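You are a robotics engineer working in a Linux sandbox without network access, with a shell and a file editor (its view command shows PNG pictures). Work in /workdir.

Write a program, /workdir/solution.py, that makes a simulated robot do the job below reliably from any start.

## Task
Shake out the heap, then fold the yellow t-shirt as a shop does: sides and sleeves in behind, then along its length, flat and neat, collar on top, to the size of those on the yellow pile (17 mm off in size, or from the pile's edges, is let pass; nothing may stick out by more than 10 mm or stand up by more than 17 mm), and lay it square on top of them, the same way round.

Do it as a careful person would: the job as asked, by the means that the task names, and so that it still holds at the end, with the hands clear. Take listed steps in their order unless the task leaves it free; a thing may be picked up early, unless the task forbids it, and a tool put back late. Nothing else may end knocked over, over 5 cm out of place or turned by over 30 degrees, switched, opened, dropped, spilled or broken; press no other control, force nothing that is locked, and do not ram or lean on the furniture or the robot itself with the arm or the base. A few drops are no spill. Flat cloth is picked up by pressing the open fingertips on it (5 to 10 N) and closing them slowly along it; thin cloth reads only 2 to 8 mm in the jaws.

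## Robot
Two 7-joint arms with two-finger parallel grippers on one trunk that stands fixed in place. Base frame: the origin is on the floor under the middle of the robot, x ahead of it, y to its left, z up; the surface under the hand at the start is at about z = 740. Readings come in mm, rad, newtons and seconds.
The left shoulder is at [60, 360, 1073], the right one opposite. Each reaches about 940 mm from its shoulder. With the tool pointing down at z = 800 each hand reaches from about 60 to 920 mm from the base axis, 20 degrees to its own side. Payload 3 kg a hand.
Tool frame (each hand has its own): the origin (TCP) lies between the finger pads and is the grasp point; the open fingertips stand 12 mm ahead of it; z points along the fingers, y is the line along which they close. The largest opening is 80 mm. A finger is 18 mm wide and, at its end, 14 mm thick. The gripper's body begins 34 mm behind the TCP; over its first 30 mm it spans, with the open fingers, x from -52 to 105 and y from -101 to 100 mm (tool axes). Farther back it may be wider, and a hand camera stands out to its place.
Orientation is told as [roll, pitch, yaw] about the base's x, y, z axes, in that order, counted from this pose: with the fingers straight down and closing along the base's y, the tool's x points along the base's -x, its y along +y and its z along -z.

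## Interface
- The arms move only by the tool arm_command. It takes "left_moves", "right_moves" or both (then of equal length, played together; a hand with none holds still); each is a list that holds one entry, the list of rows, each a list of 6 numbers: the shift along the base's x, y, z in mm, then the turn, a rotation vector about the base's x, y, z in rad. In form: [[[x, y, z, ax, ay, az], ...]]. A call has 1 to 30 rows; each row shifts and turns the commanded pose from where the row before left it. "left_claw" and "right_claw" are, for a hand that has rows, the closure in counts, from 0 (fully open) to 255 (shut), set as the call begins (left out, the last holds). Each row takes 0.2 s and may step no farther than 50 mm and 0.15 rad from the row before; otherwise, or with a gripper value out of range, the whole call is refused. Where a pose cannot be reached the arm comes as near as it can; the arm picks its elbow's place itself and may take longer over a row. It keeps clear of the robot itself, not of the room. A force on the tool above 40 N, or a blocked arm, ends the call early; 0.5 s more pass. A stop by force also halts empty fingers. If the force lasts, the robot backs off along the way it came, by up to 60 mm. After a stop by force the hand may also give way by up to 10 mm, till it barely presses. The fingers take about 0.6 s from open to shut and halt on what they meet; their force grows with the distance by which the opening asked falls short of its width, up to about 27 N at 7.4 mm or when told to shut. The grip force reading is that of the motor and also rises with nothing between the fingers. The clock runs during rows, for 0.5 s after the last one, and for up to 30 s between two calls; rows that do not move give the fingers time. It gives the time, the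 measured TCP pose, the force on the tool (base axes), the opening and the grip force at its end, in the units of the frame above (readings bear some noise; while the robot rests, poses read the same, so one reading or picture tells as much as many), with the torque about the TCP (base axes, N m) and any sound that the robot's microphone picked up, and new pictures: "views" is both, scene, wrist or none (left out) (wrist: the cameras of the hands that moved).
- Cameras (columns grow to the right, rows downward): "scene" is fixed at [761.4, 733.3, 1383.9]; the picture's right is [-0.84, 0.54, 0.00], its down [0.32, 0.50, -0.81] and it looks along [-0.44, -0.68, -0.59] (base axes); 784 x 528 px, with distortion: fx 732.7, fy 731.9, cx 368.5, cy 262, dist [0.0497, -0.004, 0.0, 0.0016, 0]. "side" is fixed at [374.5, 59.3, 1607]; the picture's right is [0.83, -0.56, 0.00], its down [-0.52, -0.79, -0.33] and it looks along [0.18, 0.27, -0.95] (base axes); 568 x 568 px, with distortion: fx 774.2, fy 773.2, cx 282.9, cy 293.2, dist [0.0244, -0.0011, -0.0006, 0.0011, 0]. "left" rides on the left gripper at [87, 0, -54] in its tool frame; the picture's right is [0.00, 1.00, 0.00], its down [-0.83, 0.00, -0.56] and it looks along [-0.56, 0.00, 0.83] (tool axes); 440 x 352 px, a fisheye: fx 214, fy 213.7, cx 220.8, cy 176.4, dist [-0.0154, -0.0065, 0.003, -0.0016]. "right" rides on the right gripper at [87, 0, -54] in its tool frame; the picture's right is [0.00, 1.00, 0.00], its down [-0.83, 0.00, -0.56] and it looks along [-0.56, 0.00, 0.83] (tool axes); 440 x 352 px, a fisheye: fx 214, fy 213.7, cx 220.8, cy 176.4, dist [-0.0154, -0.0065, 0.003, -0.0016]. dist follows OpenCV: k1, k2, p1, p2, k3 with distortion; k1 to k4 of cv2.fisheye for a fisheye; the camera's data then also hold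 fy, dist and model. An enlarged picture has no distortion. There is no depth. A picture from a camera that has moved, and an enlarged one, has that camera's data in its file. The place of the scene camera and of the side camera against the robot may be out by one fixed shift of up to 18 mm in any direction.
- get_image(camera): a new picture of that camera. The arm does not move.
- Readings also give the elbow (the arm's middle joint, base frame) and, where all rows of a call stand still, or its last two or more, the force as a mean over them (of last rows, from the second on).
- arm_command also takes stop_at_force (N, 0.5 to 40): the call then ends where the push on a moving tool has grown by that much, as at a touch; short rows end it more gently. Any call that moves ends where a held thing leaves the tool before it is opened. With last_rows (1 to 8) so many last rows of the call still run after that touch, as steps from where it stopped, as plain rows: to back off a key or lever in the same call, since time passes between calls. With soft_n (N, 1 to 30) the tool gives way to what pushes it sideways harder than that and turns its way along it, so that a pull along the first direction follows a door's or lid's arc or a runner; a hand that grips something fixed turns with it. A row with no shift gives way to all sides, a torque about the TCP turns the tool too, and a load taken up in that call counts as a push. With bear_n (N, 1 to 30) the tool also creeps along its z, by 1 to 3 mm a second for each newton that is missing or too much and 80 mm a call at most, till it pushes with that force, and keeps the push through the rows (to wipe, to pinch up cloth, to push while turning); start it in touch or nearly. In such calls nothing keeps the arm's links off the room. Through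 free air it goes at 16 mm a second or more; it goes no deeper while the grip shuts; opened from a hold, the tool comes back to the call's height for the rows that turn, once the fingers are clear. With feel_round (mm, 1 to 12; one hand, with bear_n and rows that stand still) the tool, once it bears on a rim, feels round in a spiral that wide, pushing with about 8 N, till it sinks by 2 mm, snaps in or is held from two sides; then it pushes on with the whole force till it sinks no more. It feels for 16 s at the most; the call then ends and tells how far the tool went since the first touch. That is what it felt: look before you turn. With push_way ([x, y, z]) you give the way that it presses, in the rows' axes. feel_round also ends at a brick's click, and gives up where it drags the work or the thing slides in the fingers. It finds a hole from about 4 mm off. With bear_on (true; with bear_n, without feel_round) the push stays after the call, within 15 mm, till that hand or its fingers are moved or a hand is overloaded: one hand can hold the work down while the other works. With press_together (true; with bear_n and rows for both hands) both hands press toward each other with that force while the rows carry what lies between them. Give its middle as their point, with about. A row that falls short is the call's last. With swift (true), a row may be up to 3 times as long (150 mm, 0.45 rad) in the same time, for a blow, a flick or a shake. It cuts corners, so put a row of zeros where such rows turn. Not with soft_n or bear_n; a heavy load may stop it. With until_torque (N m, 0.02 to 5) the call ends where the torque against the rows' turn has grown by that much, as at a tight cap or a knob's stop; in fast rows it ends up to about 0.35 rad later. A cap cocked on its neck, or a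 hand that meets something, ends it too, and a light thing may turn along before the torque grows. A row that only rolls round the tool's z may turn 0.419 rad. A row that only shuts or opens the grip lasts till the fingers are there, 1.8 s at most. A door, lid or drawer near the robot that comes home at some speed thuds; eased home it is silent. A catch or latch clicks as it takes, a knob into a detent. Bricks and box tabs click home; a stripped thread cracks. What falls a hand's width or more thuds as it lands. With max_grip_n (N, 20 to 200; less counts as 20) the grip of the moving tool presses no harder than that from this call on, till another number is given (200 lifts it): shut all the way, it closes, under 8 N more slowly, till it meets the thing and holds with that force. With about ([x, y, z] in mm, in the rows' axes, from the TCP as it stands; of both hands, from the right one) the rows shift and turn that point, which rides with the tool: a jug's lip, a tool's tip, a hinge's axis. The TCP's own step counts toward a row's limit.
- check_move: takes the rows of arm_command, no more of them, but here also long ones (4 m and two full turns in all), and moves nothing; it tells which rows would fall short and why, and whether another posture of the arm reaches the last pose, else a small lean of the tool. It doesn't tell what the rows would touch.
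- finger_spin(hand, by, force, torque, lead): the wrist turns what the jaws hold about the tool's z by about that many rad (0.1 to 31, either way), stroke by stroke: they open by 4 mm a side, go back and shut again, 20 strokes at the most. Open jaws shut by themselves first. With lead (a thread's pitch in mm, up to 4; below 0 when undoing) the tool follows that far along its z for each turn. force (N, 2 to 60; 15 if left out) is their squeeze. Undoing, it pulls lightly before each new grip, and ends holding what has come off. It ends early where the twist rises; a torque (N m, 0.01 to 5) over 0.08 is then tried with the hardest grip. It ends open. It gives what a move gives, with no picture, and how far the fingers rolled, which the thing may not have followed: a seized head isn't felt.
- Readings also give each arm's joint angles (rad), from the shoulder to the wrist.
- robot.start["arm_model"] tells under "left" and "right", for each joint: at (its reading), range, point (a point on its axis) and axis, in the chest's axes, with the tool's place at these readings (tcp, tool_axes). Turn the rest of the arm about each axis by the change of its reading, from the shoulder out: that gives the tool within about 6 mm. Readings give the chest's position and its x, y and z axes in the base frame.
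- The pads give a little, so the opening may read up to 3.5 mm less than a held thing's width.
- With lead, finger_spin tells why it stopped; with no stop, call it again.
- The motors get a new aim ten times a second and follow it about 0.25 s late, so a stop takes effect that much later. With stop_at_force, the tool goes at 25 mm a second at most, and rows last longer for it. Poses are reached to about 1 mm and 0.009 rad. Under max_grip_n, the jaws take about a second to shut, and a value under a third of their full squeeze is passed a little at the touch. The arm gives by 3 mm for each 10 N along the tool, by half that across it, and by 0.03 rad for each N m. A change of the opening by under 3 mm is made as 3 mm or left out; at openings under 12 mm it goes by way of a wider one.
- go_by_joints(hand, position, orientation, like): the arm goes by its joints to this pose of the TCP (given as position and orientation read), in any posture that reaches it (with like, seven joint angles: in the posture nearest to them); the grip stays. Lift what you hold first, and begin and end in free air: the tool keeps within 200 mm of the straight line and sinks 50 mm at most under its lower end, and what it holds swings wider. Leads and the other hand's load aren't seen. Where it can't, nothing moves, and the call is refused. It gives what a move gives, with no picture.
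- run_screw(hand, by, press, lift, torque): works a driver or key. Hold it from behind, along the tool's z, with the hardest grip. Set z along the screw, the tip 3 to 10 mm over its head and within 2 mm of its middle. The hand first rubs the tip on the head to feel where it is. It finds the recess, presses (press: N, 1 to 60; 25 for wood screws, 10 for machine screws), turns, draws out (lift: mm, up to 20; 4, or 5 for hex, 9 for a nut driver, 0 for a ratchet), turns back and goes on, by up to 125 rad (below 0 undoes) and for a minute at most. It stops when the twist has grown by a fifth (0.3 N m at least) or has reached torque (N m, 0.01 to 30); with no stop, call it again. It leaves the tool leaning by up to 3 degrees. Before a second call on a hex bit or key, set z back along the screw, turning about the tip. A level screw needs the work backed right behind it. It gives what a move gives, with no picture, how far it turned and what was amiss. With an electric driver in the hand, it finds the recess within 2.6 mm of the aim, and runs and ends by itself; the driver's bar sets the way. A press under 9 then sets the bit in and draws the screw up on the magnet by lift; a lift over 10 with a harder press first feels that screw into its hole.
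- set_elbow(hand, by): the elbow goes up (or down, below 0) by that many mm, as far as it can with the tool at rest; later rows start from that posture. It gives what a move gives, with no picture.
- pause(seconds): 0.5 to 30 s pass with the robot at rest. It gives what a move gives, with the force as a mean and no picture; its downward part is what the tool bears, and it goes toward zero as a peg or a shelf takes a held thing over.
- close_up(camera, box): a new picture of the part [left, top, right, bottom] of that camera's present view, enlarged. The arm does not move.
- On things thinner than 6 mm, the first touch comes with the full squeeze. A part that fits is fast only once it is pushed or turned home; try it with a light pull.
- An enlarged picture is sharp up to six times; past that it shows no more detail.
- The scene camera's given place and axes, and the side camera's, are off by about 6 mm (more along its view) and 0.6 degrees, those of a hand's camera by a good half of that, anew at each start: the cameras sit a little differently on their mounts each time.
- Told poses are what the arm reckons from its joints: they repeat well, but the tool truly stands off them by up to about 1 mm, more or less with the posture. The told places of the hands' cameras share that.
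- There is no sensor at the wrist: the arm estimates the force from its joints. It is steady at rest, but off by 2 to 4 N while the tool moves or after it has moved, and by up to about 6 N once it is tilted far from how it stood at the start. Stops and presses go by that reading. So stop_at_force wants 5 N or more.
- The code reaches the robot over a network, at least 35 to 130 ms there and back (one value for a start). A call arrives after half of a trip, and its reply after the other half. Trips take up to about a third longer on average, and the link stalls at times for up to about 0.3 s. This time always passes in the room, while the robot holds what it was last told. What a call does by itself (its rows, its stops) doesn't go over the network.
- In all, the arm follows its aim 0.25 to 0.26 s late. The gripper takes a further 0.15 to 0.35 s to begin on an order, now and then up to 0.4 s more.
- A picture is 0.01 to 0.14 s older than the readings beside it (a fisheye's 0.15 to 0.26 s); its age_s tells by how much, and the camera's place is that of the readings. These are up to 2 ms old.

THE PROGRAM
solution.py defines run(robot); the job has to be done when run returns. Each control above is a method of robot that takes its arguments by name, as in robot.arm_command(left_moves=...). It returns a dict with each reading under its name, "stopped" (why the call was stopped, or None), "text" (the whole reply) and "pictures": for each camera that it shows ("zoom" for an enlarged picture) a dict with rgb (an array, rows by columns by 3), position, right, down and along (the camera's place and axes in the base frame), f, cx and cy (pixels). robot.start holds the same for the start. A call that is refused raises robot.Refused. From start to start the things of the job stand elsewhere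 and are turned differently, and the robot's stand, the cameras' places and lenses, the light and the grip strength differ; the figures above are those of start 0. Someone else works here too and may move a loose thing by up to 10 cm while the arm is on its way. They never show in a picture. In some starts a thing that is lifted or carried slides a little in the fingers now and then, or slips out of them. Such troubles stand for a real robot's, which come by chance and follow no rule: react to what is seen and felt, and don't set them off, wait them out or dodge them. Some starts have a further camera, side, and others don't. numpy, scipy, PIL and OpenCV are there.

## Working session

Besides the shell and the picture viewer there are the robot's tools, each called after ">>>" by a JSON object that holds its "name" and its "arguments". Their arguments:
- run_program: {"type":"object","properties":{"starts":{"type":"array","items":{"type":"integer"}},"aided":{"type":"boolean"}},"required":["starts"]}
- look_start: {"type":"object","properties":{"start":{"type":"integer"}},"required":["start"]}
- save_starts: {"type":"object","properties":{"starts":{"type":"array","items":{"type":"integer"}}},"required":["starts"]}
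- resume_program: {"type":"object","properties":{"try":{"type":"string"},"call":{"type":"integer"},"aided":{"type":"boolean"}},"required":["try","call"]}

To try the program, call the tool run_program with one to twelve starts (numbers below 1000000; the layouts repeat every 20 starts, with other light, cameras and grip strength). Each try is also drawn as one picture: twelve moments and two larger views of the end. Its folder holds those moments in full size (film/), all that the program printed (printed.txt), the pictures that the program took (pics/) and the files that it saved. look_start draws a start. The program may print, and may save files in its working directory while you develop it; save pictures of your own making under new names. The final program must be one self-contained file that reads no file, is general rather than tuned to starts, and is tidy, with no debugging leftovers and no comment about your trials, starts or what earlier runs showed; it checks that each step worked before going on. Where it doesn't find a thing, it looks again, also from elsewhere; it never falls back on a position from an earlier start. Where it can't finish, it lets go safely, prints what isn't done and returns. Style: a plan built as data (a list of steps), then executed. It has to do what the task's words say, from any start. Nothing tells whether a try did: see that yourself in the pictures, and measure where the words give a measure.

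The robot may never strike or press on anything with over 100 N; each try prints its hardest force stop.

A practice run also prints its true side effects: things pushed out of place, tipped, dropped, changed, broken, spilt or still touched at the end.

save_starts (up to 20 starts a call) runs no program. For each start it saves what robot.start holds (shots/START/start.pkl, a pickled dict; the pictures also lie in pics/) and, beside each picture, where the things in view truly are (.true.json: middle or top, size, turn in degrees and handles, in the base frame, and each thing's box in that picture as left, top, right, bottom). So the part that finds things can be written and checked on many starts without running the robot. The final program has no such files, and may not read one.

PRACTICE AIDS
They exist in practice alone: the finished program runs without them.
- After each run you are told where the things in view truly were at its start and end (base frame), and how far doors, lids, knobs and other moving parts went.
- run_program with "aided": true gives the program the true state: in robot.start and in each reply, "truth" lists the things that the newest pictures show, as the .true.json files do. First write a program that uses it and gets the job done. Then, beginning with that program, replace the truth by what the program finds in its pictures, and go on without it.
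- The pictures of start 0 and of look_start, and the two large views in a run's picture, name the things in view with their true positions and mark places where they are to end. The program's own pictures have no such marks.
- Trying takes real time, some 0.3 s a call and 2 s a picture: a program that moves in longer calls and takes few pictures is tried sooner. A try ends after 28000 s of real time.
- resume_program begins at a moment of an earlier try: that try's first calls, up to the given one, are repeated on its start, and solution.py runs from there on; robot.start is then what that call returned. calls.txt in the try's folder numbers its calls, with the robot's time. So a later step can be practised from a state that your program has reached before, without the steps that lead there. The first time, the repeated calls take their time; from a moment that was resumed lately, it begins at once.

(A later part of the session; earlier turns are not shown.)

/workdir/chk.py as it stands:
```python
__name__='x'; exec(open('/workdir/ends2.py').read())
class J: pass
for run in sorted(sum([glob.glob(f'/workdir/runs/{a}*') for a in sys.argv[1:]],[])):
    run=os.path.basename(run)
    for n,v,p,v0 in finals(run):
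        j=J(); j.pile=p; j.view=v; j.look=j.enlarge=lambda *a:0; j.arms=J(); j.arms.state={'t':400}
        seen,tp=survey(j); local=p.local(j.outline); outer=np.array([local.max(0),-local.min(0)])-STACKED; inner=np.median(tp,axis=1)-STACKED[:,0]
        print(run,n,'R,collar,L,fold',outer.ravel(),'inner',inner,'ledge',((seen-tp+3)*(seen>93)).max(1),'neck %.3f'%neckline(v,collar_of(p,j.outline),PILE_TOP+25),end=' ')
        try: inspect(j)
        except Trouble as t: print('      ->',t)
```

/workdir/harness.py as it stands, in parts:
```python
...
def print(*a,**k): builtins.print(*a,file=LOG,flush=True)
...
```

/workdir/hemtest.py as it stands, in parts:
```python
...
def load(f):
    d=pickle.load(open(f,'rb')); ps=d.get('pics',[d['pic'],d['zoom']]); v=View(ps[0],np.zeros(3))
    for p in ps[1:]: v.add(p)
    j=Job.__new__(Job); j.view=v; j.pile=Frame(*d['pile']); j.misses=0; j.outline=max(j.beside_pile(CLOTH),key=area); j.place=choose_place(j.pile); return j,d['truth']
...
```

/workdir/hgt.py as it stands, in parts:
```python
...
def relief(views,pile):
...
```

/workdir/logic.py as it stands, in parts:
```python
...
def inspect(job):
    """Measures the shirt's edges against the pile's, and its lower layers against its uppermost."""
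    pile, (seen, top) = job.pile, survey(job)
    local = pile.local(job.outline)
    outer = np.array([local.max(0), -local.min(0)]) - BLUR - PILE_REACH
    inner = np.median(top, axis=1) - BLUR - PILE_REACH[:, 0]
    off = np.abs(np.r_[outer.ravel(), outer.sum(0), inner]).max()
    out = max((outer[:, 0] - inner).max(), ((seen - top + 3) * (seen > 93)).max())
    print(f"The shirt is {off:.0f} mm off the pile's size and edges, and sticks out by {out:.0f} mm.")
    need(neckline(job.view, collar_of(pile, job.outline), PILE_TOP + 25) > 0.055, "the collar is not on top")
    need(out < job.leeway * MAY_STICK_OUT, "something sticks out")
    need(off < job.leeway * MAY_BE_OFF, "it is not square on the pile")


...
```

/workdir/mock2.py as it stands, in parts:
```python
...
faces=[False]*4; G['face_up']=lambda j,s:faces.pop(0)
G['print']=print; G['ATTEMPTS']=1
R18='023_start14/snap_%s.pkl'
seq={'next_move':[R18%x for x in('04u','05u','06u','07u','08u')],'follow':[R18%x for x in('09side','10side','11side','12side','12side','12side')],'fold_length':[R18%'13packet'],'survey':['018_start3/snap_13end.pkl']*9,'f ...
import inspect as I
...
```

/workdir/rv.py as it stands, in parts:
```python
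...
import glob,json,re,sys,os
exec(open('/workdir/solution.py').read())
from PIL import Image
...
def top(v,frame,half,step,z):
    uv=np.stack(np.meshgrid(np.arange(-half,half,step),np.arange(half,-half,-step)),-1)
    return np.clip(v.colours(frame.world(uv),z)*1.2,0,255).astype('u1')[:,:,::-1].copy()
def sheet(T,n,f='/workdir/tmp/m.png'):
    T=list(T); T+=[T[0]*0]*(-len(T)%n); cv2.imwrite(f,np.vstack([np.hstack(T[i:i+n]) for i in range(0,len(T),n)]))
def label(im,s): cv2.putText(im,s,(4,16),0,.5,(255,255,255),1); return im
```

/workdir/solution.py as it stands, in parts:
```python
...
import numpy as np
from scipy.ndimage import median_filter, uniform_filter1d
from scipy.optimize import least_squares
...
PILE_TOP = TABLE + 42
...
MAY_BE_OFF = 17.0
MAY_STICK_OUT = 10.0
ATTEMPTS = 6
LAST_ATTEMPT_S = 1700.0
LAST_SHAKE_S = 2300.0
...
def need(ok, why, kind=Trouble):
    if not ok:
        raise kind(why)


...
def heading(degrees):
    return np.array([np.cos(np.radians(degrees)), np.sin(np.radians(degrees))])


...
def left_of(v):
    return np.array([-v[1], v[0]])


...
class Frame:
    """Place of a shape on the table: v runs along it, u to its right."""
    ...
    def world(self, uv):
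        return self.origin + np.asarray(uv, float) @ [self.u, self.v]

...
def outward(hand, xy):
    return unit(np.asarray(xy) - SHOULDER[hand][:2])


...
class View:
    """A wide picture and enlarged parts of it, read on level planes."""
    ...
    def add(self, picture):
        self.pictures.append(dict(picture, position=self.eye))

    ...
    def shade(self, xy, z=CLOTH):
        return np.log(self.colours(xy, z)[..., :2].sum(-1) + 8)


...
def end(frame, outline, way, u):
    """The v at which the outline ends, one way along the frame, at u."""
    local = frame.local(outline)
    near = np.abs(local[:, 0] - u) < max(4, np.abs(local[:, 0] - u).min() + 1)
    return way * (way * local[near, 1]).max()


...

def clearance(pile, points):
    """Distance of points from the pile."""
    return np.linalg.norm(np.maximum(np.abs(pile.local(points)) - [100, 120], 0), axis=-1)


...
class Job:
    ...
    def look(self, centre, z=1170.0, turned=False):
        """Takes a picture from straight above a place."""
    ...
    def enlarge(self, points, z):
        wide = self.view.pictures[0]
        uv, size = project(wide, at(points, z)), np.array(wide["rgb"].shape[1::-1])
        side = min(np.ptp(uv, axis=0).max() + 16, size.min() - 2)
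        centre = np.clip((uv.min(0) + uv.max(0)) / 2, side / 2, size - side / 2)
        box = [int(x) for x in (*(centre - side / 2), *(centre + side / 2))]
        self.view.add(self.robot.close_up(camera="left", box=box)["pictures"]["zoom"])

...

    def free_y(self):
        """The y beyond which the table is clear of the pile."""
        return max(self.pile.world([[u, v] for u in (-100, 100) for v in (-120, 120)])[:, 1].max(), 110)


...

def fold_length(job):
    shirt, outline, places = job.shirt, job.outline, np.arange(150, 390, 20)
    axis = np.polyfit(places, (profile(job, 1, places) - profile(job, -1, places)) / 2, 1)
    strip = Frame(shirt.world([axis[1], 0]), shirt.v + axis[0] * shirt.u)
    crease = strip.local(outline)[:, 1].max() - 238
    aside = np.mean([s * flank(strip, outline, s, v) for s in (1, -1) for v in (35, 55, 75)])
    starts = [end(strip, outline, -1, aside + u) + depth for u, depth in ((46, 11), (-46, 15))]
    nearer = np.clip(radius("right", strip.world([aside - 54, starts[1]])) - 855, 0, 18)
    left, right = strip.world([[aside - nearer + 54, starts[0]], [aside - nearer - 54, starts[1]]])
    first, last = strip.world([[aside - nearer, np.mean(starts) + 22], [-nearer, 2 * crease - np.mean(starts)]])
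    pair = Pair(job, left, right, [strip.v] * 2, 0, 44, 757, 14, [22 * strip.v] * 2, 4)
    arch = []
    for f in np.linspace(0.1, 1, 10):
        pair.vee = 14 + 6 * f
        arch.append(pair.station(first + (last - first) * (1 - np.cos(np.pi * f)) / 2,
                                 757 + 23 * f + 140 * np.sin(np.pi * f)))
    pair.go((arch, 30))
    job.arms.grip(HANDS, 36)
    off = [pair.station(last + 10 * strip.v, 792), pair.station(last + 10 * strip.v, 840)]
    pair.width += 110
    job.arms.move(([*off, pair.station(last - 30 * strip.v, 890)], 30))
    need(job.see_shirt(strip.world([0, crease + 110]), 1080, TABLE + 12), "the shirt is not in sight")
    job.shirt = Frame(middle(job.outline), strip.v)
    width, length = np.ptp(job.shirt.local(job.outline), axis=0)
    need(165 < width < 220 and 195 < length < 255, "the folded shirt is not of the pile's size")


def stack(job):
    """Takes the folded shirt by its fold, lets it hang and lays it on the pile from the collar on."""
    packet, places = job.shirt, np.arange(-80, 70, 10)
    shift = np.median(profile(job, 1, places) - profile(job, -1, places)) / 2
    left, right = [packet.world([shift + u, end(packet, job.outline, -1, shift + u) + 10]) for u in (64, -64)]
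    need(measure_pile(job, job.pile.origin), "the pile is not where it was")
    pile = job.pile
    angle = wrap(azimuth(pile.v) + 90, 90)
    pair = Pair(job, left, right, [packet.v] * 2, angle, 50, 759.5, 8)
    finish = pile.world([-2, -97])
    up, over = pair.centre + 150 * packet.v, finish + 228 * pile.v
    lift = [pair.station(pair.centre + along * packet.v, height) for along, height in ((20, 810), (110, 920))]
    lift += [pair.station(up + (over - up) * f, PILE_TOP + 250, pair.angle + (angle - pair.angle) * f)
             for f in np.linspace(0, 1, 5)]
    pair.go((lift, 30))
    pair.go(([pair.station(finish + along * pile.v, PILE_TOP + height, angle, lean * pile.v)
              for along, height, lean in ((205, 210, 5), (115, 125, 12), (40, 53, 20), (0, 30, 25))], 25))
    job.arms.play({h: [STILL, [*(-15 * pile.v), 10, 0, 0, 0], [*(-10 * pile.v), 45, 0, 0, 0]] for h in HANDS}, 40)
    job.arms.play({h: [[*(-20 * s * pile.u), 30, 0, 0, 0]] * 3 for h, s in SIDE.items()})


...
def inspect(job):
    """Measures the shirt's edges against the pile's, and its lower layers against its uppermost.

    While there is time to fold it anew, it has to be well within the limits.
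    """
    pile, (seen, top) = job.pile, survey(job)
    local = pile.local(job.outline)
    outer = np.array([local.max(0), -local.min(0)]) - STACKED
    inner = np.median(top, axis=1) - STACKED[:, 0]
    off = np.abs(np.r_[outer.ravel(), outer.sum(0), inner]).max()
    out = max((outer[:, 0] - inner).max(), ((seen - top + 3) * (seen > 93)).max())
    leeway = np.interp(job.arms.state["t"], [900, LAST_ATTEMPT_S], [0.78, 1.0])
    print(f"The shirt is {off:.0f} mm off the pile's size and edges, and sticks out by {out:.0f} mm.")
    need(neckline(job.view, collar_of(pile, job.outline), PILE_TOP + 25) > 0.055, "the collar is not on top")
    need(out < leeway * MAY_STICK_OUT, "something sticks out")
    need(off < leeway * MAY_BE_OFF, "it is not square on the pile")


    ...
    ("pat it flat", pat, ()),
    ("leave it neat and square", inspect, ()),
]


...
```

View /workdir/tmp/m.png

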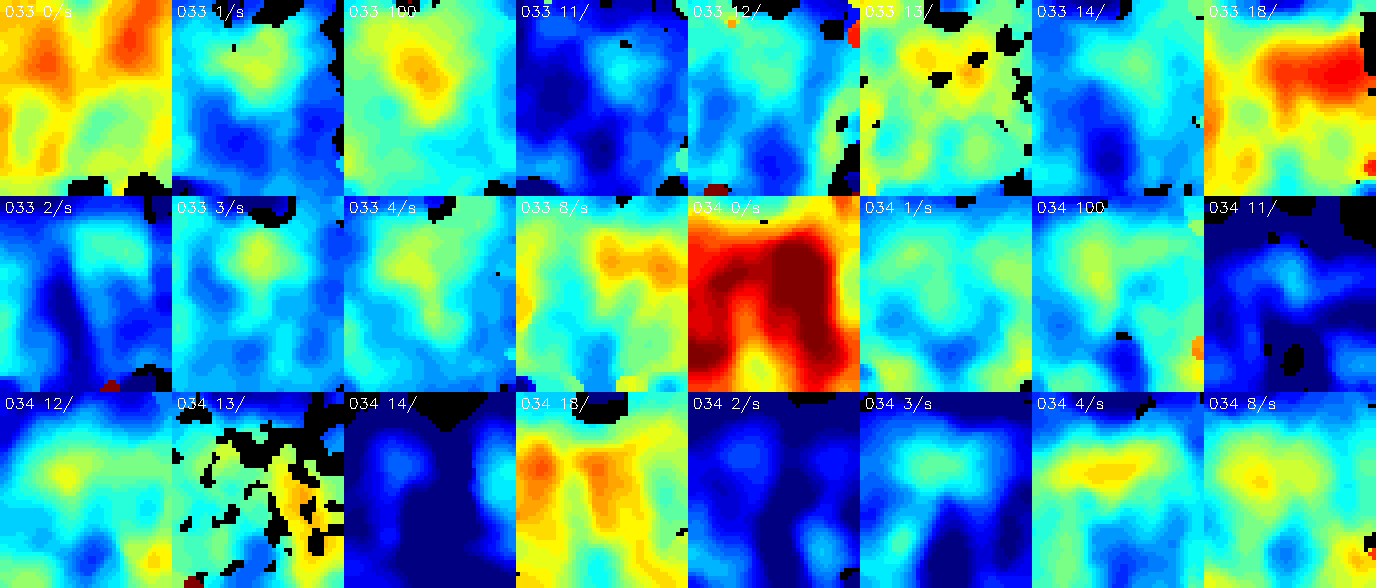

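```bash
cd /workdir; python3 - <<'E'
s=open('solution.py').read()
def sub(a,b):
    global s
    assert s.count(a)==1,(s.count(a),a)
    s=s.replace(a,b)
sub('import median_filter, uniform_filter1d','import gaussian_filter, median_filter, uniform_filter1d')
sub('''MAY_STICK_OUT = 10.0
''','''MAY_STICK_OUT = 10.0
MAY_STAND_UP = 17.0
''')
sub('''def clearance(pile, points):''','''def relief(views, pile):
    """Heights on top of the pile: those at which the weave looks clearly alike in two views."""
    xy = pile.world(np.stack(np.meshgrid(np.arange(-76.0, 77.0), np.arange(-100.0, 77.0)), -1))
    levels, likeness = np.arange(PILE_TOP - 12, PILE_TOP + 70), []
    for z in levels:
        a, b = (gaussian_filter(s, 0.8) - gaussian_filter(s, 3) for s in (view.shade(xy, z) for view in views))
        ab, aa, bb = (gaussian_filter(product, 6)[::4, ::4] for product in (a * b, a * a, b * b))
        likeness.append(ab / np.sqrt(aa * bb + 1e-12))
    return median_filter(levels[np.argmax(likeness, 0)], 5)[np.max(likeness, 0) > 0.7]


def clearance(pile, points):''')
sub('''    def free_y(self):''','''    def allowed(self, limit):
        """What is let pass: well under the limit while there is time to fold the shirt anew."""
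        return limit * np.interp(self.arms.state["t"], [900, LAST_ATTEMPT_S], [0.78, 1.0])

    def free_y(self):''')
sub('''    """Measures the shirt's edges against the pile's, and its lower layers against its uppermost.

    While there is time to fold it anew, it has to be well within the limits.
    """
''','''    """Measures the shirt's edges against the pile's, and its lower layers against its uppermost."""
''')
sub('''    leeway = np.interp(job.arms.state["t"], [900, LAST_ATTEMPT_S], [0.78, 1.0])
''','')
sub('leeway * MAY_STICK_OUT','job.allowed(MAY_STICK_OUT)')
sub('''leeway * MAY_BE_OFF, "it is not square on the pile")
''','''job.allowed(MAY_BE_OFF), "it is not square on the pile")


def check_flat(job):
    """Measures how far the shirt's highest part stands above the rest of its top."""
    centre, views = job.pile.origin, []
    for side in (1, -1):
        job.look(centre + 55 * side * left_of(outward("left", centre)), 1060)
        job.enlarge([centre + 170 * heading(a) for a in range(0, 360, 45)], PILE_TOP + 8)
        views.append(job.view)
    heights = relief(views, job.pile)
    if len(heights) < 350:
        print("The pictures do not show how flat the shirt lies.")
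        return
    up = np.percentile(heights, 99) - np.median(heights)
    print(f"The shirt stands up by {up:.0f} mm.")
    need(up < job.allowed(MAY_STAND_UP), "something stands up")
''')
sub('''    ("leave it neat and square", inspect, ()),
''','''    ("leave it neat and square", inspect, ()),
    ("leave it flat", check_flat, ()),
''')
sub('''    first, last = strip.world([[aside - nearer, np.mean(starts) + 22], [-nearer, 2 * crease - np.mean(starts)]])
''','''    first, last = strip.world([[aside - nearer, np.mean(starts) + 22], [-7 - nearer, 2 * crease - np.mean(starts)]])
''')
sub('''def fold_length(job):
''','''def fold_length(job):
    """Carries the hem over to the collar, a little to the side of the second flap, as it swings back when lifted."""
''')
sub('pile.world([-2, -97])','pile.world([0, -97])')
open('solution.py','w').write(s)
E
awk 'length>120' solution.py
python3 - <<'E'
exec(open('/workdir/rv.py').read())
import pickle,time
def mk(ps,blur,noise):
    ps=[dict(p,rgb=np.clip((cv2.GaussianBlur(p['rgb'].astype('f4'),(0,0),blur) if blur else p['rgb'])+np.random.randn(*p['rgb'].shape)*noise,0,255)) for p in ps]
    v=View(ps[0],np.zeros(3)); [v.add(p) for p in ps[1:]]; return v
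for f in sorted(glob.glob('/workdir/runs/03[34]_*/st_*end.pkl')):
    c=pickle.load(open(f,'rb')); s=''
    for blur,noise in((0,0),(1,1.5)):
        H=relief([mk(p,blur,noise) for p in c['views']],Frame(*c['frame'])); s+=' | n %4d up %s'%(len(H),len(H) and round(np.percentile(H,99)-np.median(H),1))
    print(f[14:27],c['truth']['top_z'],s)
E
sed -i "s/'survey':\['018_start3\/snap_13end.pkl'\]\*9/'survey':['018_start3\/snap_13end.pkl']*9,'check_flat':['018_start3\/snap_13end.pkl']*9/; s/G\['ATTEMPTS'\]=1/G['ATTEMPTS']=1; G['MAY_BE_OFF']=G['MAY_STICK_OUT']=200/" mock2.py; python3 mock2.py ik
```

```text
033_start0/st 809.0  | n 1737 up 6.0 | n 1742 up 6.0
033_start1/st 814.0  | n 1366 up 10.0 | n 1580 up 10.0
033_start100/ 813.0  | n 1745 up 8.0 | n 1730 up 8.0
033_start11/s 811.0  | n 1623 up 7.0 | n 1631 up 6.0
033_start12/s 815.0  | n 1542 up 9.0 | n 1673 up 12.3
033_start13/s 810.0  | n 1081 up 5.0 | n 1320 up 5.0
033_start14/s 809.0  | n 1736 up 6.0 | n 1741 up 6.0
033_start18/s 815.0  | n 1751 up 10.0 | n 1755 up 11.0
033_start2/st 813.0  | n 1670 up 8.0 | n 1651 up 8.0
033_start3/st 813.0  | n 1673 up 8.0 | n 1661 up 8.0
033_start4/st 812.0  | n 1671 up 8.0 | n 1688 up 8.0
033_start8/st 812.0  | n 1727 up 8.0 | n 1706 up 9.0
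034_start0/st 815.0  | n 1708 up 8.0 | n 1710 up 8.0
034_start1/st 811.0  | n 1755 up 7.0 | n 1744 up 7.0
034_start100/ 813.0  | n 1643 up 7.0 | n 1681 up 16.0
034_start11/s 816.0  | n 1607 up 8.0 | n 1600 up 8.0
034_start12/s 817.0  | n 1743 up 10.0 | n 1751 up 10.0
034_start13/s 815.0  | n  369 up 9.0 | n  826 up 9.0
034_start14/s 817.0  | n 1749 up 13.0 | n 1744 up 13.0
034_start18/s 813.0  | n 1571 up 6.0 | n 1658 up 6.0
034_start2/st 812.0  | n 1753 up 8.0 | n 1743 up 8.0
034_start3/st 816.0  | n 1712 up 9.0 | n 1712 up 9.0
034_start4/st 816.0  | n 1690 up 9.0 | n 1725 up 10.0
034_start8/st 814.0  | n 1737 up 9.0 | n 1735 up 9.0
The shirt is 88 mm off the pile's size and edges, and sticks out by 33 mm.
The shirt stands up by 54 mm.
Could not leave it flat: something stands up.
Not done: leave it flat
t 252.8
```

```bash
cd /workdir; sed -i 's/np.percentile(heights, 99)/np.percentile(heights, 98)/' solution.py; python3 -c "import ast;ast.parse(open('solution.py').read())"; cp solution.py old/final_037.py; diff old/final_036.py solution.py | grep -c '^[<>]'
```

```text
50
```

>>> {"name": "run_program", "arguments": {"starts": [419,421,422,425,426,427,429,433,435,436,438,440]}}

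```text
start 419: the program ran to its end; ended at 754 s after 364 calls; force stops 0; side effects: none; picture: runs/037_start419/film.png
truly, at the start (base frame, mm): yellow t-shirt middle [594.0, 270.0, 768.0], its own corners (two of the hem, then the upper outer ends) [[654.0, 242.0, 742.0], [638.0, 333.0, 742.0], [612.0, 364.0, 741.0], [626.0, 182.0, 741.0]], the middle of its top edge [499.0, 306.0, 742.0], 20% lying open; folded yellow t-shirt middle [593.0, -8.0, 771.0], turned -74.0 degrees; folded yellow t-shirt middle [603.0, 4.0, 750.0], turned -76.0 degrees
truly, at the end (base frame, mm): yellow t-shirt middle [579.0, -16.0, 795.0], its own corners (two of the hem, then the upper outer ends) [[624.0, 53.0, 788.0], [671.0, -42.0, 785.0], [582.0, -48.0, 799.0], [596.0, 12.0, 794.0]], the middle of its top edge [691.0, 23.0, 783.0], 28% lying open; folded yellow t-shirt middle [593.0, -8.0, 771.0], turned -74.0 degrees; folded yellow t-shirt middle [603.0, 4.0, 750.0], turned -76.0 degrees
The shirt is 14 mm off the pile's size and edges, and sticks out by 4 mm.
Could not leave it neat and square: it is not square on the pile.
The shirt is 8 mm off the pile's size and edges, and sticks out by 5 mm.
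The shirt stands up by 8 mm.
The shirt lies folded on the pile.

start 421: the program ran to its end; ended at 308 s after 158 calls; force stops 0; side effects: none; picture: runs/037_start421/film.png
truly, at the start (base frame, mm): yellow t-shirt middle [599.0, 285.0, 767.0], its own corners (two of the hem, then the upper outer ends) [[604.0, 294.0, 741.0], [554.0, 263.0, 741.0], [519.0, 244.0, 742.0], [679.0, 331.0, 741.0]], the middle of its top edge [492.0, 294.0, 743.0], 24% lying open; folded yellow t-shirt middle [657.0, -64.0, 771.0], turned -93.0 degrees; folded yellow t-shirt middle [667.0, -64.0, 750.0], turned -96.0 degrees
truly, at the end (base frame, mm): yellow t-shirt middle [649.0, -63.0, 793.0], its own corners (two of the hem, then the upper outer ends) [[741.0, -12.0, 789.0], [718.0, -111.0, 783.0], [666.0, -73.0, 786.0], [661.0, -25.0, 790.0]], the middle of its top edge [766.0, -61.0, 783.0], 29% lying open; folded yellow t-shirt middle [657.0, -64.0, 771.0], turned -93.0 degrees; folded yellow t-shirt middle [667.0, -64.0, 750.0], turned -96.0 degrees
The shirt is 13 mm off the pile's size and edges, and sticks out by 5 mm.
The shirt stands up by 5 mm.
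The shirt lies folded on the pile.

start 422: the program ran to its end; ended at 1825 s after 823 calls; force stops 0; side effects: none; picture: runs/037_start422/film.png
truly, at the start (base frame, mm): yellow t-shirt middle [601.0, 281.0, 767.0], its own corners (two of the hem, then the upper outer ends) [[608.0, 289.0, 741.0], [552.0, 271.0, 741.0], [514.0, 259.0, 742.0], [689.0, 308.0, 741.0]], the middle of its top edge [499.0, 314.0, 743.0], 24% lying open; folded yellow t-shirt middle [620.0, 41.0, 771.0], turned -99.0 degrees; folded yellow t-shirt middle [630.0, 37.0, 750.0], turned -101.0 degrees
truly, at the end (base frame, mm): yellow t-shirt middle [607.0, 35.0, 794.0], its own corners (two of the hem, then the upper outer ends) [[701.0, 109.0, 783.0], [673.0, -37.0, 789.0], [621.0, -25.0, 802.0], [654.0, 63.0, 800.0]], the middle of its top edge [724.0, 33.0, 785.0], 29% lying open; folded yellow t-shirt middle [621.0, 37.0, 771.0], turned -98.0 degrees; folded yellow t-shirt middle [630.0, 34.0, 750.0], turned -101.0 degrees
Could not fold the second side in: a side is not folded in.
The shirt is 17 mm off the pile's size and edges, and sticks out by 4 mm.
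Could not leave it neat and square: it is not square on the pile.
Could not fold the shirt along its length: the hands were stopped on their way.
Shaking out: a hand could not get to the cloth; trying again.
The shirt is 15 mm off the pile's size and edges, and sticks out by 13 mm.
Could not leave it neat and square: something sticks out.
Not done: leave it neat and square; leave it flat

start 425: the program ran to its end; ended at 740 s after 368 calls; force stops 0; side effects: none; picture: runs/037_start425/film.png
truly, at the start (base frame, mm): yellow t-shirt middle [593.0, 267.0, 768.0], its own corners (two of the hem, then the upper outer ends) [[643.0, 226.0, 742.0], [651.0, 317.0, 742.0], [634.0, 354.0, 741.0], [600.0, 174.0, 741.0]], the middle of its top edge [510.0, 327.0, 742.0], 20% lying open; folded yellow t-shirt middle [593.0, -59.0, 771.0], turned -90.0 degrees; folded yellow t-shirt middle [603.0, -56.0, 750.0], turned -93.0 degrees
truly, at the end (base frame, mm): yellow t-shirt middle [578.0, -56.0, 795.0], its own corners (two of the hem, then the upper outer ends) [[668.0, 1.0, 784.0], [655.0, -116.0, 783.0], [595.0, -78.0, 788.0], [594.0, -16.0, 792.0]], the middle of its top edge [693.0, -60.0, 783.0], 27% lying open; folded yellow t-shirt middle [593.0, -59.0, 771.0], turned -90.0 degrees; folded yellow t-shirt middle [603.0, -56.0, 750.0], turned -93.0 degrees
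The shirt is 10 mm off the pile's size and edges, and sticks out by 25 mm.
Could not leave it neat and square: something sticks out.
The shirt is 6 mm off the pile's size and edges, and sticks out by 6 mm.
The shirt stands up by 7 mm.
The shirt lies folded on the pile.

start 426: the program ran to its end; ended at 435 s after 216 calls; force stops 0; side effects: none; picture: runs/037_start426/film.png
truly, at the start (base frame, mm): yellow t-shirt middle [582.0, 264.0, 768.0], its own corners (two of the hem, then the upper outer ends) [[574.0, 199.0, 742.0], [656.0, 242.0, 742.0], [678.0, 276.0, 741.0], [508.0, 208.0, 741.0]], the middle of its top edge [588.0, 366.0, 742.0], 20% lying open; folded yellow t-shirt middle [712.0, -34.0, 771.0], turned -105.0 degrees; folded yellow t-shirt middle [721.0, -34.0, 750.0], turned -107.0 degrees
truly, at the end (base frame, mm): yellow t-shirt middle [696.0, -32.0, 794.0], its own corners (two of the hem, then the upper outer ends) [[785.0, -41.0, 788.0], [755.0, -104.0, 792.0], [696.0, -72.0, 792.0], [743.0, -36.0, 803.0]], the middle of its top edge [812.0, -64.0, 783.0], 29% lying open; folded yellow t-shirt middle [712.0, -34.0, 771.0], turned -105.0 degrees; folded yellow t-shirt middle [721.0, -34.0, 750.0], turned -107.0 degrees
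The shirt is 6 mm off the pile's size and edges, and sticks out by 6 mm.
The shirt stands up by 8 mm.
The shirt lies folded on the pile.

start 427: the program ran to its end; ended at 486 s after 234 calls; force stops 0; side effects: none; picture: runs/037_start427/film.png
truly, at the start (base frame, mm): yellow t-shirt middle [574.0, 273.0, 768.0], its own corners (two of the hem, then the upper outer ends) [[513.0, 249.0, 742.0], [588.0, 197.0, 742.0], [629.0, 193.0, 741.0], [490.0, 312.0, 741.0]], the middle of its top edge [667.0, 315.0, 742.0], 20% lying open; folded yellow t-shirt middle [689.0, -18.0, 771.0], turned -100.0 degrees; folded yellow t-shirt middle [699.0, -21.0, 750.0], turned -103.0 degrees
truly, at the end (base frame, mm): yellow t-shirt middle [683.0, -20.0, 795.0], its own corners (two of the hem, then the upper outer ends) [[746.0, -9.0, 786.0], [740.0, -83.0, 785.0], [721.0, -1.0, 801.0], [744.0, 22.0, 783.0]], the middle of its top edge [798.0, -55.0, 783.0], 28% lying open; folded yellow t-shirt middle [689.0, -18.0, 771.0], turned -100.0 degrees; folded yellow t-shirt middle [699.0, -21.0, 750.0], turned -103.0 degrees
Shaking out: the fingers closed on nothing; trying again.
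The shirt is 11 mm off the pile's size and edges, and sticks out by 8 mm.
The shirt stands up by 9 mm.
The shirt lies folded on the pile.

start 429: the program ran to its end; ended at 904 s after 441 calls; force stops 0; side effects: none; picture: runs/037_start429/film.png
truly, at the start (base frame, mm): yellow t-shirt middle [583.0, 286.0, 768.0], its own corners (two of the hem, then the upper outer ends) [[567.0, 349.0, 742.0], [506.0, 280.0, 742.0], [499.0, 240.0, 741.0], [632.0, 366.0, 741.0]], the middle of its top edge [616.0, 189.0, 742.0], 20% lying open; folded yellow t-shirt middle [607.0, -15.0, 771.0], turned -64.0 degrees; folded yellow t-shirt middle [614.0, -10.0, 750.0], turned -66.0 degrees
truly, at the end (base frame, mm): yellow t-shirt middle [590.0, -22.0, 794.0], its own corners (two of the hem, then the upper outer ends) [[674.0, 14.0, 791.0], [687.0, -34.0, 786.0], [613.0, 18.0, 793.0], [632.0, -42.0, 806.0]], the middle of its top edge [695.0, 35.0, 783.0], 29% lying open; folded yellow t-shirt middle [607.0, -15.0, 771.0], turned -64.0 degrees; folded yellow t-shirt middle [614.0, -10.0, 750.0], turned -66.0 degrees
The shirt is 35 mm off the pile's size and edges, and sticks out by 12 mm.
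Could not leave it neat and square: something sticks out.
The shirt is 5 mm off the pile's size and edges, and sticks out by 3 mm.
The shirt stands up by 9 mm.
The shirt lies folded on the pile.

start 433: the program ran to its end; ended at 306 s after 158 calls; force stops 0; side effects: none; picture: runs/037_start433/film.png
truly, at the start (base frame, mm): yellow t-shirt middle [597.0, 287.0, 767.0], its own corners (two of the hem, then the upper outer ends) [[601.0, 297.0, 741.0], [556.0, 259.0, 741.0], [525.0, 234.0, 742.0], [669.0, 345.0, 741.0]], the middle of its top edge [490.0, 279.0, 743.0], 25% lying open; folded yellow t-shirt middle [648.0, -12.0, 771.0], turned -102.0 degrees; folded yellow t-shirt middle [658.0, -13.0, 750.0], turned -105.0 degrees
truly, at the end (base frame, mm): yellow t-shirt middle [636.0, -7.0, 794.0], its own corners (two of the hem, then the upper outer ends) [[727.0, 13.0, 783.0], [705.0, -43.0, 792.0], [627.0, -30.0, 789.0], [658.0, 41.0, 793.0]], the middle of its top edge [753.0, -33.0, 783.0], 27% lying open; folded yellow t-shirt middle [648.0, -12.0, 771.0], turned -102.0 degrees; folded yellow t-shirt middle [658.0, -13.0, 750.0], turned -105.0 degrees
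The shirt is 6 mm off the pile's size and edges, and sticks out by 6 mm.
The shirt stands up by 8 mm.
The shirt lies folded on the pile.

start 435: the program ran to its end; ended at 1515 s after 660 calls; force stops 1, the hardest at 40 N; side effects: none; picture: runs/037_start435/film.png
truly, at the start (base frame, mm): yellow t-shirt middle [584.0, 286.0, 768.0], its own corners (two of the hem, then the upper outer ends) [[569.0, 350.0, 742.0], [507.0, 282.0, 742.0], [498.0, 242.0, 741.0], [634.0, 364.0, 741.0]], the middle of its top edge [614.0, 188.0, 742.0], 20% lying open; folded yellow t-shirt middle [687.0, -15.0, 771.0], turned -78.0 degrees; folded yellow t-shirt middle [698.0, -3.0, 750.0], turned -81.0 degrees
truly, at the end (base frame, mm): yellow t-shirt middle [670.0, -20.0, 794.0], its own corners (two of the hem, then the upper outer ends) [[764.0, 12.0, 789.0], [740.0, -55.0, 796.0], [681.0, -63.0, 787.0], [679.0, 37.0, 791.0]], the middle of its top edge [787.0, 5.0, 783.0], 27% lying open; folded yellow t-shirt middle [687.0, -15.0, 771.0], turned -78.0 degrees; folded yellow t-shirt middle [698.0, -3.0, 750.0], turned -81.0 degrees
The shirt is 15 mm off the pile's size and edges, and sticks out by 5 mm.
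Could not leave it neat and square: it is not square on the pile.
The shirt is 7 mm off the pile's size and edges, and sticks out by 7 mm.
The shirt stands up by 5 mm.
The shirt lies folded on the pile.

start 436: the program ran to its end; ended at 2303 s after 1339 calls; force stops 27, the hardest at 40 N; side effects: none; picture: runs/037_start436/film.png
truly, at the start (base frame, mm): yellow t-shirt middle [579.0, 266.0, 768.0], its own corners (two of the hem, then the upper outer ends) [[552.0, 206.0, 742.0], [642.0, 221.0, 742.0], [674.0, 247.0, 741.0], [491.0, 235.0, 741.0]], the middle of its top edge [616.0, 361.0, 742.0], 20% lying open; folded yellow t-shirt middle [583.0, -14.0, 771.0], turned -114.0 degrees; folded yellow t-shirt middle [592.0, -10.0, 750.0], turned -117.0 degrees
truly, at the end (base frame, mm): yellow t-shirt middle [523.0, 298.0, 751.0], its own corners (two of the hem, then the upper outer ends) [[592.0, 165.0, 752.0], [534.0, 188.0, 741.0], [636.0, 471.0, 741.0], [336.0, 287.0, 746.0]], the middle of its top edge [431.0, 455.0, 762.0], 61% lying open; folded yellow t-shirt middle [607.0, -37.0, 771.0], turned -124.0 degrees; folded yellow t-shirt middle [621.0, -25.0, 750.0], turned -123.0 degrees
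 to the cloth; trying again.
Shaking out: a hand could not get to the cloth; trying again.
Shaking out: a hand could not get to the cloth; trying again.
Shaking out: a hand could not get to the cloth; trying again.
Shaking out: a hand could not get to the cloth; trying again.
Shaking out: a hand could not get to the cloth; trying again.
Shaking out: a hand could not get to the cloth; trying again.
Shaking out: a hand could not get to the cloth; trying again.
Shaking out: a hand could not get to the cloth; trying again.
Shaking out: a hand could not get to the cloth; trying again.
Shaking out: a hand could not get to the cloth; trying again.
Shaking out: a hand could not get to the cloth; trying again.
Shaking out: a hand could not get to the cloth; trying again.
Shaking out: a hand could not get to the cloth; trying again.
Shaking out: a hand could not get to the cloth; trying again.
Shaking out: a hand could not get to the cloth; trying again.
Shaking out: a hand could not get to the cloth; trying again.
Shaking out: a hand could not get to the cloth; trying again.
Shaking out: a hand could not get to the cloth; trying again.
Shaking out: a hand could not get to the cloth; trying again.
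Shaking out: a hand could not get to the cloth; trying again.
Shaking out: a hand could not get to the cloth; trying again.
Shaking out: a hand could not get to the cloth; trying again.
Shaking out: a hand could not get to the cloth; trying again.
Shaking out: a hand could not get to the cloth; trying again.
Shaking out: a hand could not get to the cloth; trying again.
Shaking out: a hand could not get to the cloth; trying again.
Shaking out: a hand could not get to the cloth; trying again.
Shaking out: a hand could not get to the cloth; trying again.
Shaking out: a hand could not get to the cloth; trying again.
Shaking out: a hand could not get to the cloth; trying again.
Shaking out: a hand could not get to the cloth; trying again.
Shaking out: a hand could not get to the cloth; trying again.
Shaking out: a hand could not get to the cloth; trying again.
Shaking out: a hand could not get to the cloth; trying again.
Could not shake the shirt out and lay it face down: the shirt did not come to lie flat.
Not done: shake the shirt out and lay it face down; fold the first sleeve in; fold the first side in; fold the second sleeve in; fold the second side in; fold the shirt along its length; lay it on the pile, collar on top; pat it flat; leave it neat and square; leave it flat

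start 438: the program ran to its end; ended at 1477 s after 671 calls; force stops 0; side effects: none; picture: runs/037_start438/film.png
truly, at the start (base frame, mm): yellow t-shirt middle [579.0, 291.0, 767.0], its own corners (two of the hem, then the upper outer ends) [[572.0, 299.0, 741.0], [589.0, 242.0, 741.0], [599.0, 203.0, 742.0], [555.0, 380.0, 741.0]], the middle of its top edge [543.0, 190.0, 743.0], 24% lying open; folded yellow t-shirt middle [691.0, -46.0, 771.0], turned -95.0 degrees; folded yellow t-shirt middle [701.0, -48.0, 750.0], turned -98.0 degrees
truly, at the end (base frame, mm): yellow t-shirt middle [680.0, -45.0, 795.0], its own corners (two of the hem, then the upper outer ends) [[767.0, 10.0, 783.0], [755.0, -99.0, 785.0], [689.0, -78.0, 795.0], [733.0, -68.0, 800.0]], the middle of its top edge [797.0, -72.0, 783.0], 27% lying open; folded yellow t-shirt middle [691.0, -46.0, 771.0], turned -95.0 degrees; folded yellow t-shirt middle [701.0, -48.0, 750.0], turned -98.0 degrees
The shirt is 16 mm off the pile's size and edges, and sticks out by 11 mm.
Could not leave it neat and square: something sticks out.
Shaking out: the cloth slipped out of a hand; trying again.
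Shaking out: the cloth slipped out of a hand; trying again.
Shaking out: the fingers closed on nothing; trying again.
The shirt is 6 mm off the pile's size and edges, and sticks out by 6 mm.
The shirt stands up by 6 mm.
The shirt lies folded on the pile.

start 440: the program ran to its end; ended at 293 s after 159 calls; force stops 0; side effects: none; picture: runs/037_start440/film.png
truly, at the start (base frame, mm): yellow t-shirt middle [595.0, 261.0, 767.0], its own corners (two of the hem, then the upper outer ends) [[605.0, 256.0, 741.0], [572.0, 305.0, 741.0], [550.0, 339.0, 742.0], [645.0, 184.0, 741.0]], the middle of its top edge [599.0, 369.0, 743.0], 25% lying open; folded yellow t-shirt middle [695.0, 14.0, 771.0], turned -60.0 degrees; folded yellow t-shirt middle [701.0, 18.0, 750.0], turned -62.0 degrees
truly, at the end (base frame, mm): yellow t-shirt middle [688.0, 6.0, 795.0], its own corners (two of the hem, then the upper outer ends) [[712.0, 59.0, 788.0], [748.0, 18.0, 784.0], [744.0, -23.0, 792.0], [710.0, 48.0, 793.0]], the middle of its top edge [806.0, 58.0, 779.0], 30% lying open; folded yellow t-shirt middle [694.0, 13.0, 771.0], turned -59.0 degrees; folded yellow t-shirt middle [700.0, 18.0, 750.0], turned -62.0 degrees
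The shirt is 8 mm off the pile's size and edges, and sticks out by 6 mm.
The pictures do not show how flat the shirt lies.
The shirt lies folded on the pile.
```

```bash
cd /workdir; uniq -c runs/037_start436/printed.txt; python3 - <<'E'
exec(open('/workdir/rv.py').read())
V=views('037_start436'); T=[]
for n,v in V:
    if n>12: T.append(label(top(v,Frame((540,250),(1,0)),440,4.4,743),str(n)))
print(len(T)); sheet(T[:44]+T[-4:],8)
E
grep -n -i "stop\|force" runs/037_start436/calls.txt | head -8;  grep -n -i "stop\|force" runs/037_start435/calls.txt | head
```

```text
      1 The shirt is 18 mm off the pile's size and edges, and sticks out by 15 mm.
      1 Could not leave it neat and square: something sticks out.
      1 The shirt is 7 mm off the pile's size and edges, and sticks out by 11 mm.
      1 Could not leave it neat and square: something sticks out.
      1 Shaking out: the fingers closed on nothing; trying again.
      1 Shaking out: the hands were stopped on their way; trying again.
     98 Shaking out: a hand could not get to the cloth; trying again.
      1 Could not shake the shirt out and lay it face down: the shirt did not come to lie flat.
      1 Not done: shake the shirt out and lay it face down; fold the first sleeve in; fold the first side in; fold the second sleeve in; fold the second side in; fold the shirt along its length; lay it on the pile, collar on top; pat it flat; leave it neat and square; leave it flat
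142
```

View /workdir/tmp/m.png

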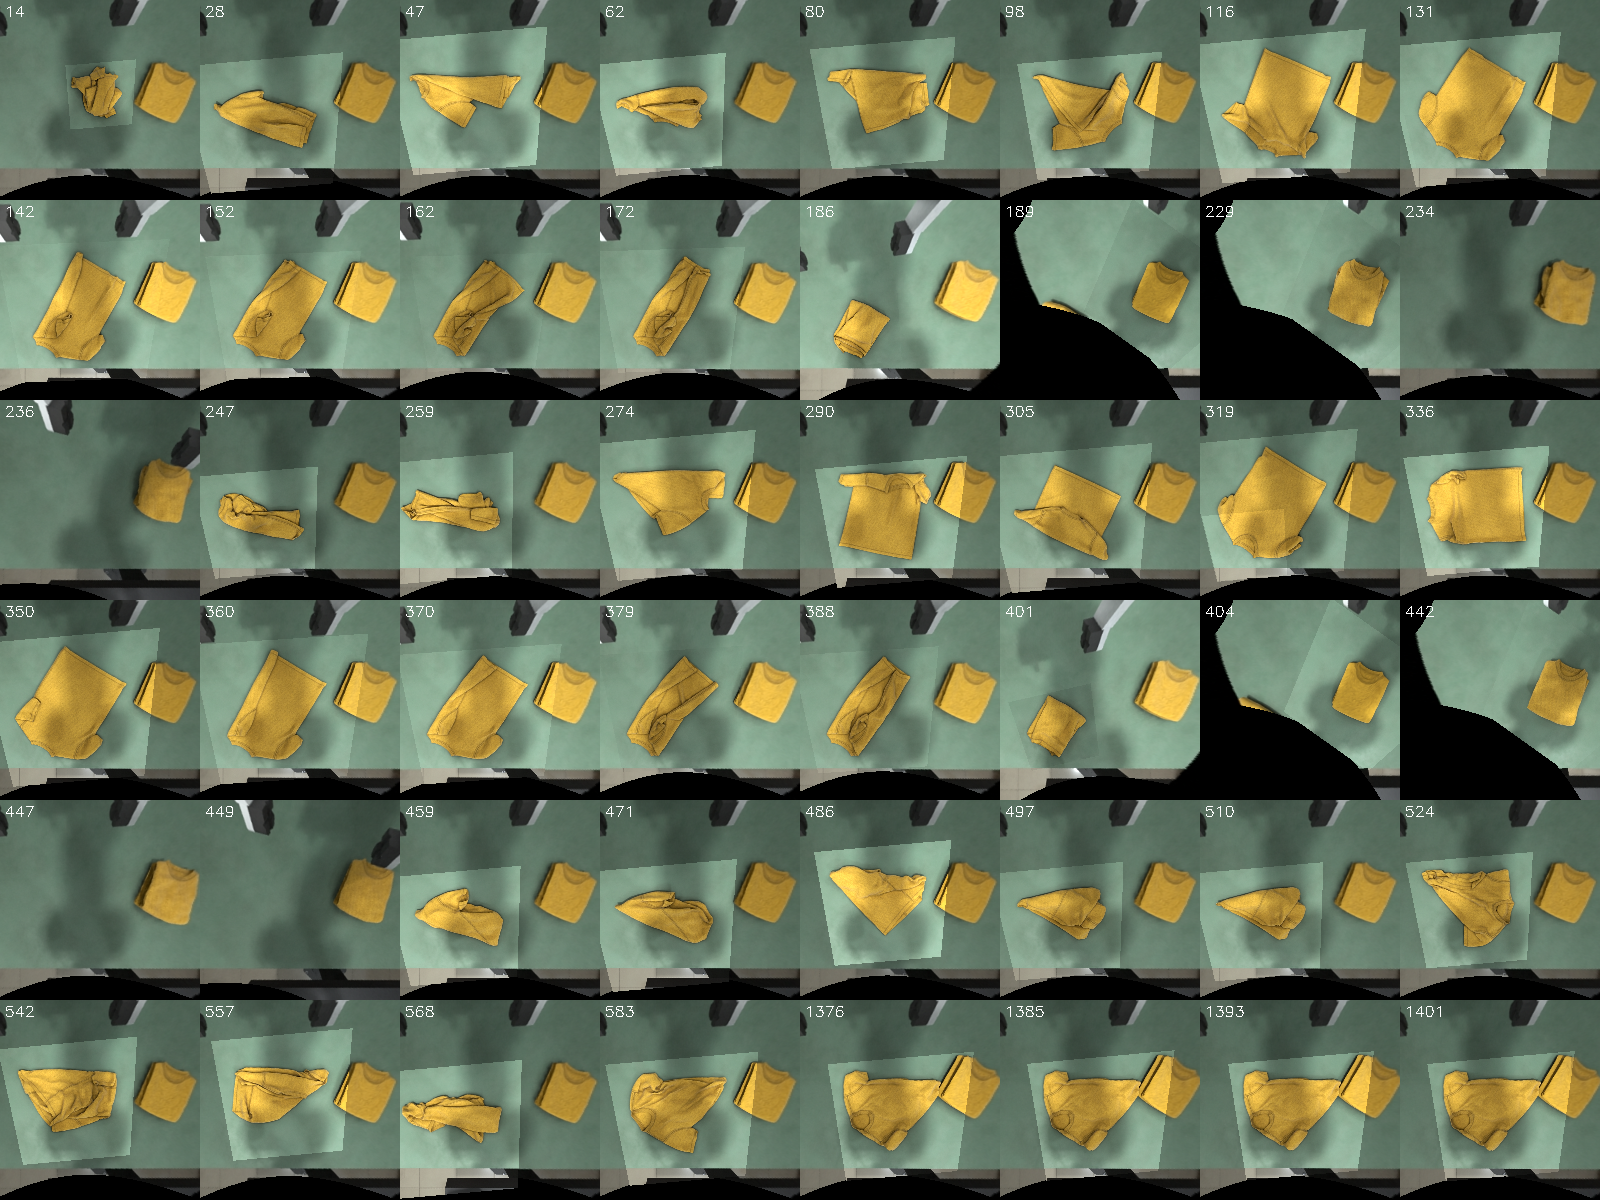

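View /workdir/runs/037_start436/film.png

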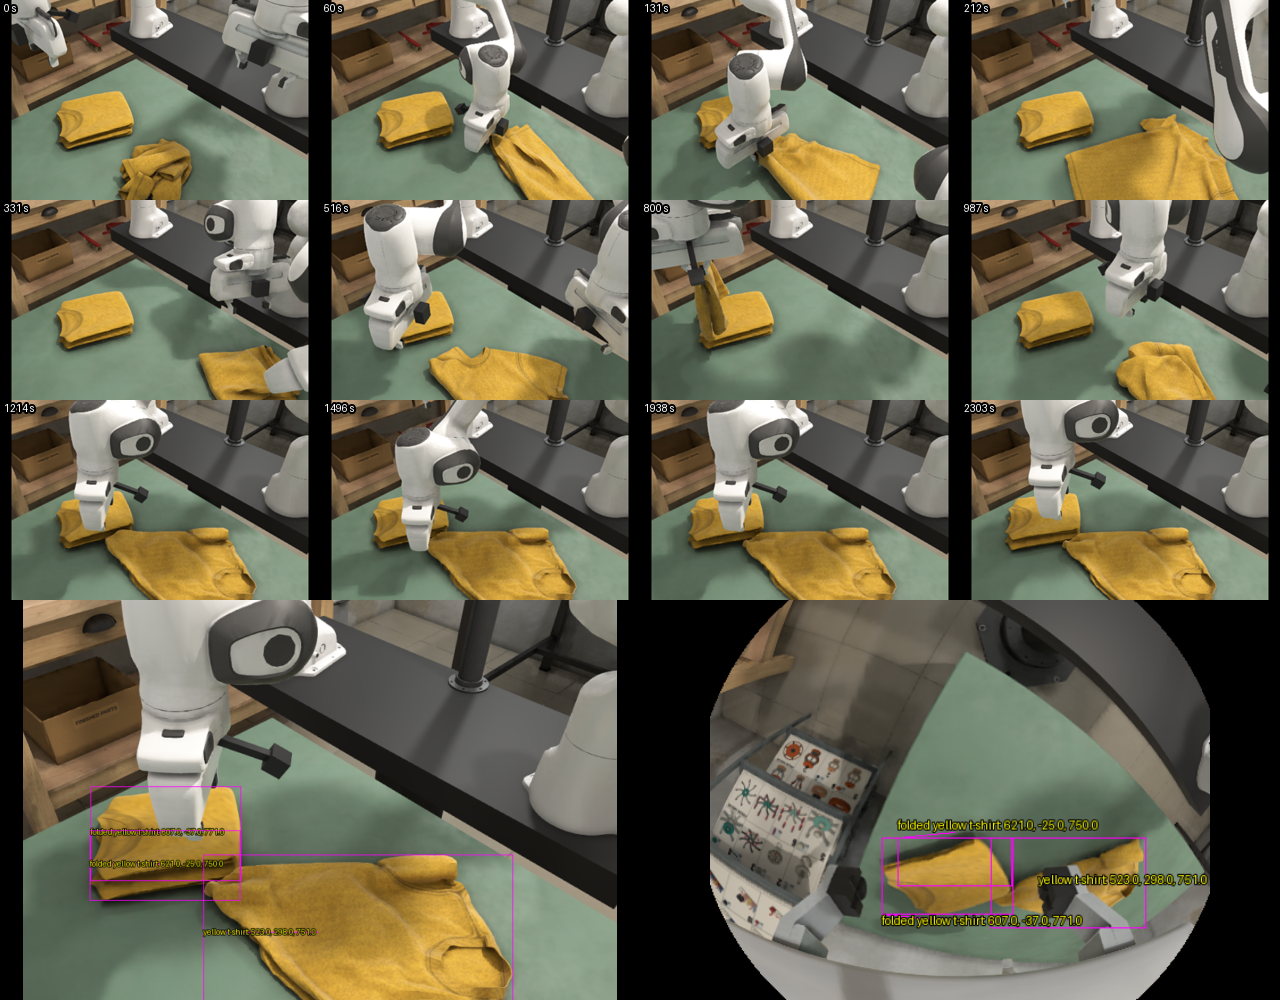

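```bash
cd /workdir; timeout 170 python3 chk.py 037_ 2>&1 | sed 's/The shirt is.*//' | cut -c1-130 | grep -v "^ *->" | head -30
```

```text
037_start419 211 R,collar,L,fold [13.8  6.3 -1.1  6. ] inner [10.4 -4. ] ledge [3.5 3.4] neck 0.153 
Traceback (most recent call last):
  File "/workdir/chk.py", line 9, in <module>
    try: inspect(j)
         ~~~~~~~^^^
  File "<string>", line 1065, in inspect
AttributeError: 'J' object has no attribute 'allowed'
```

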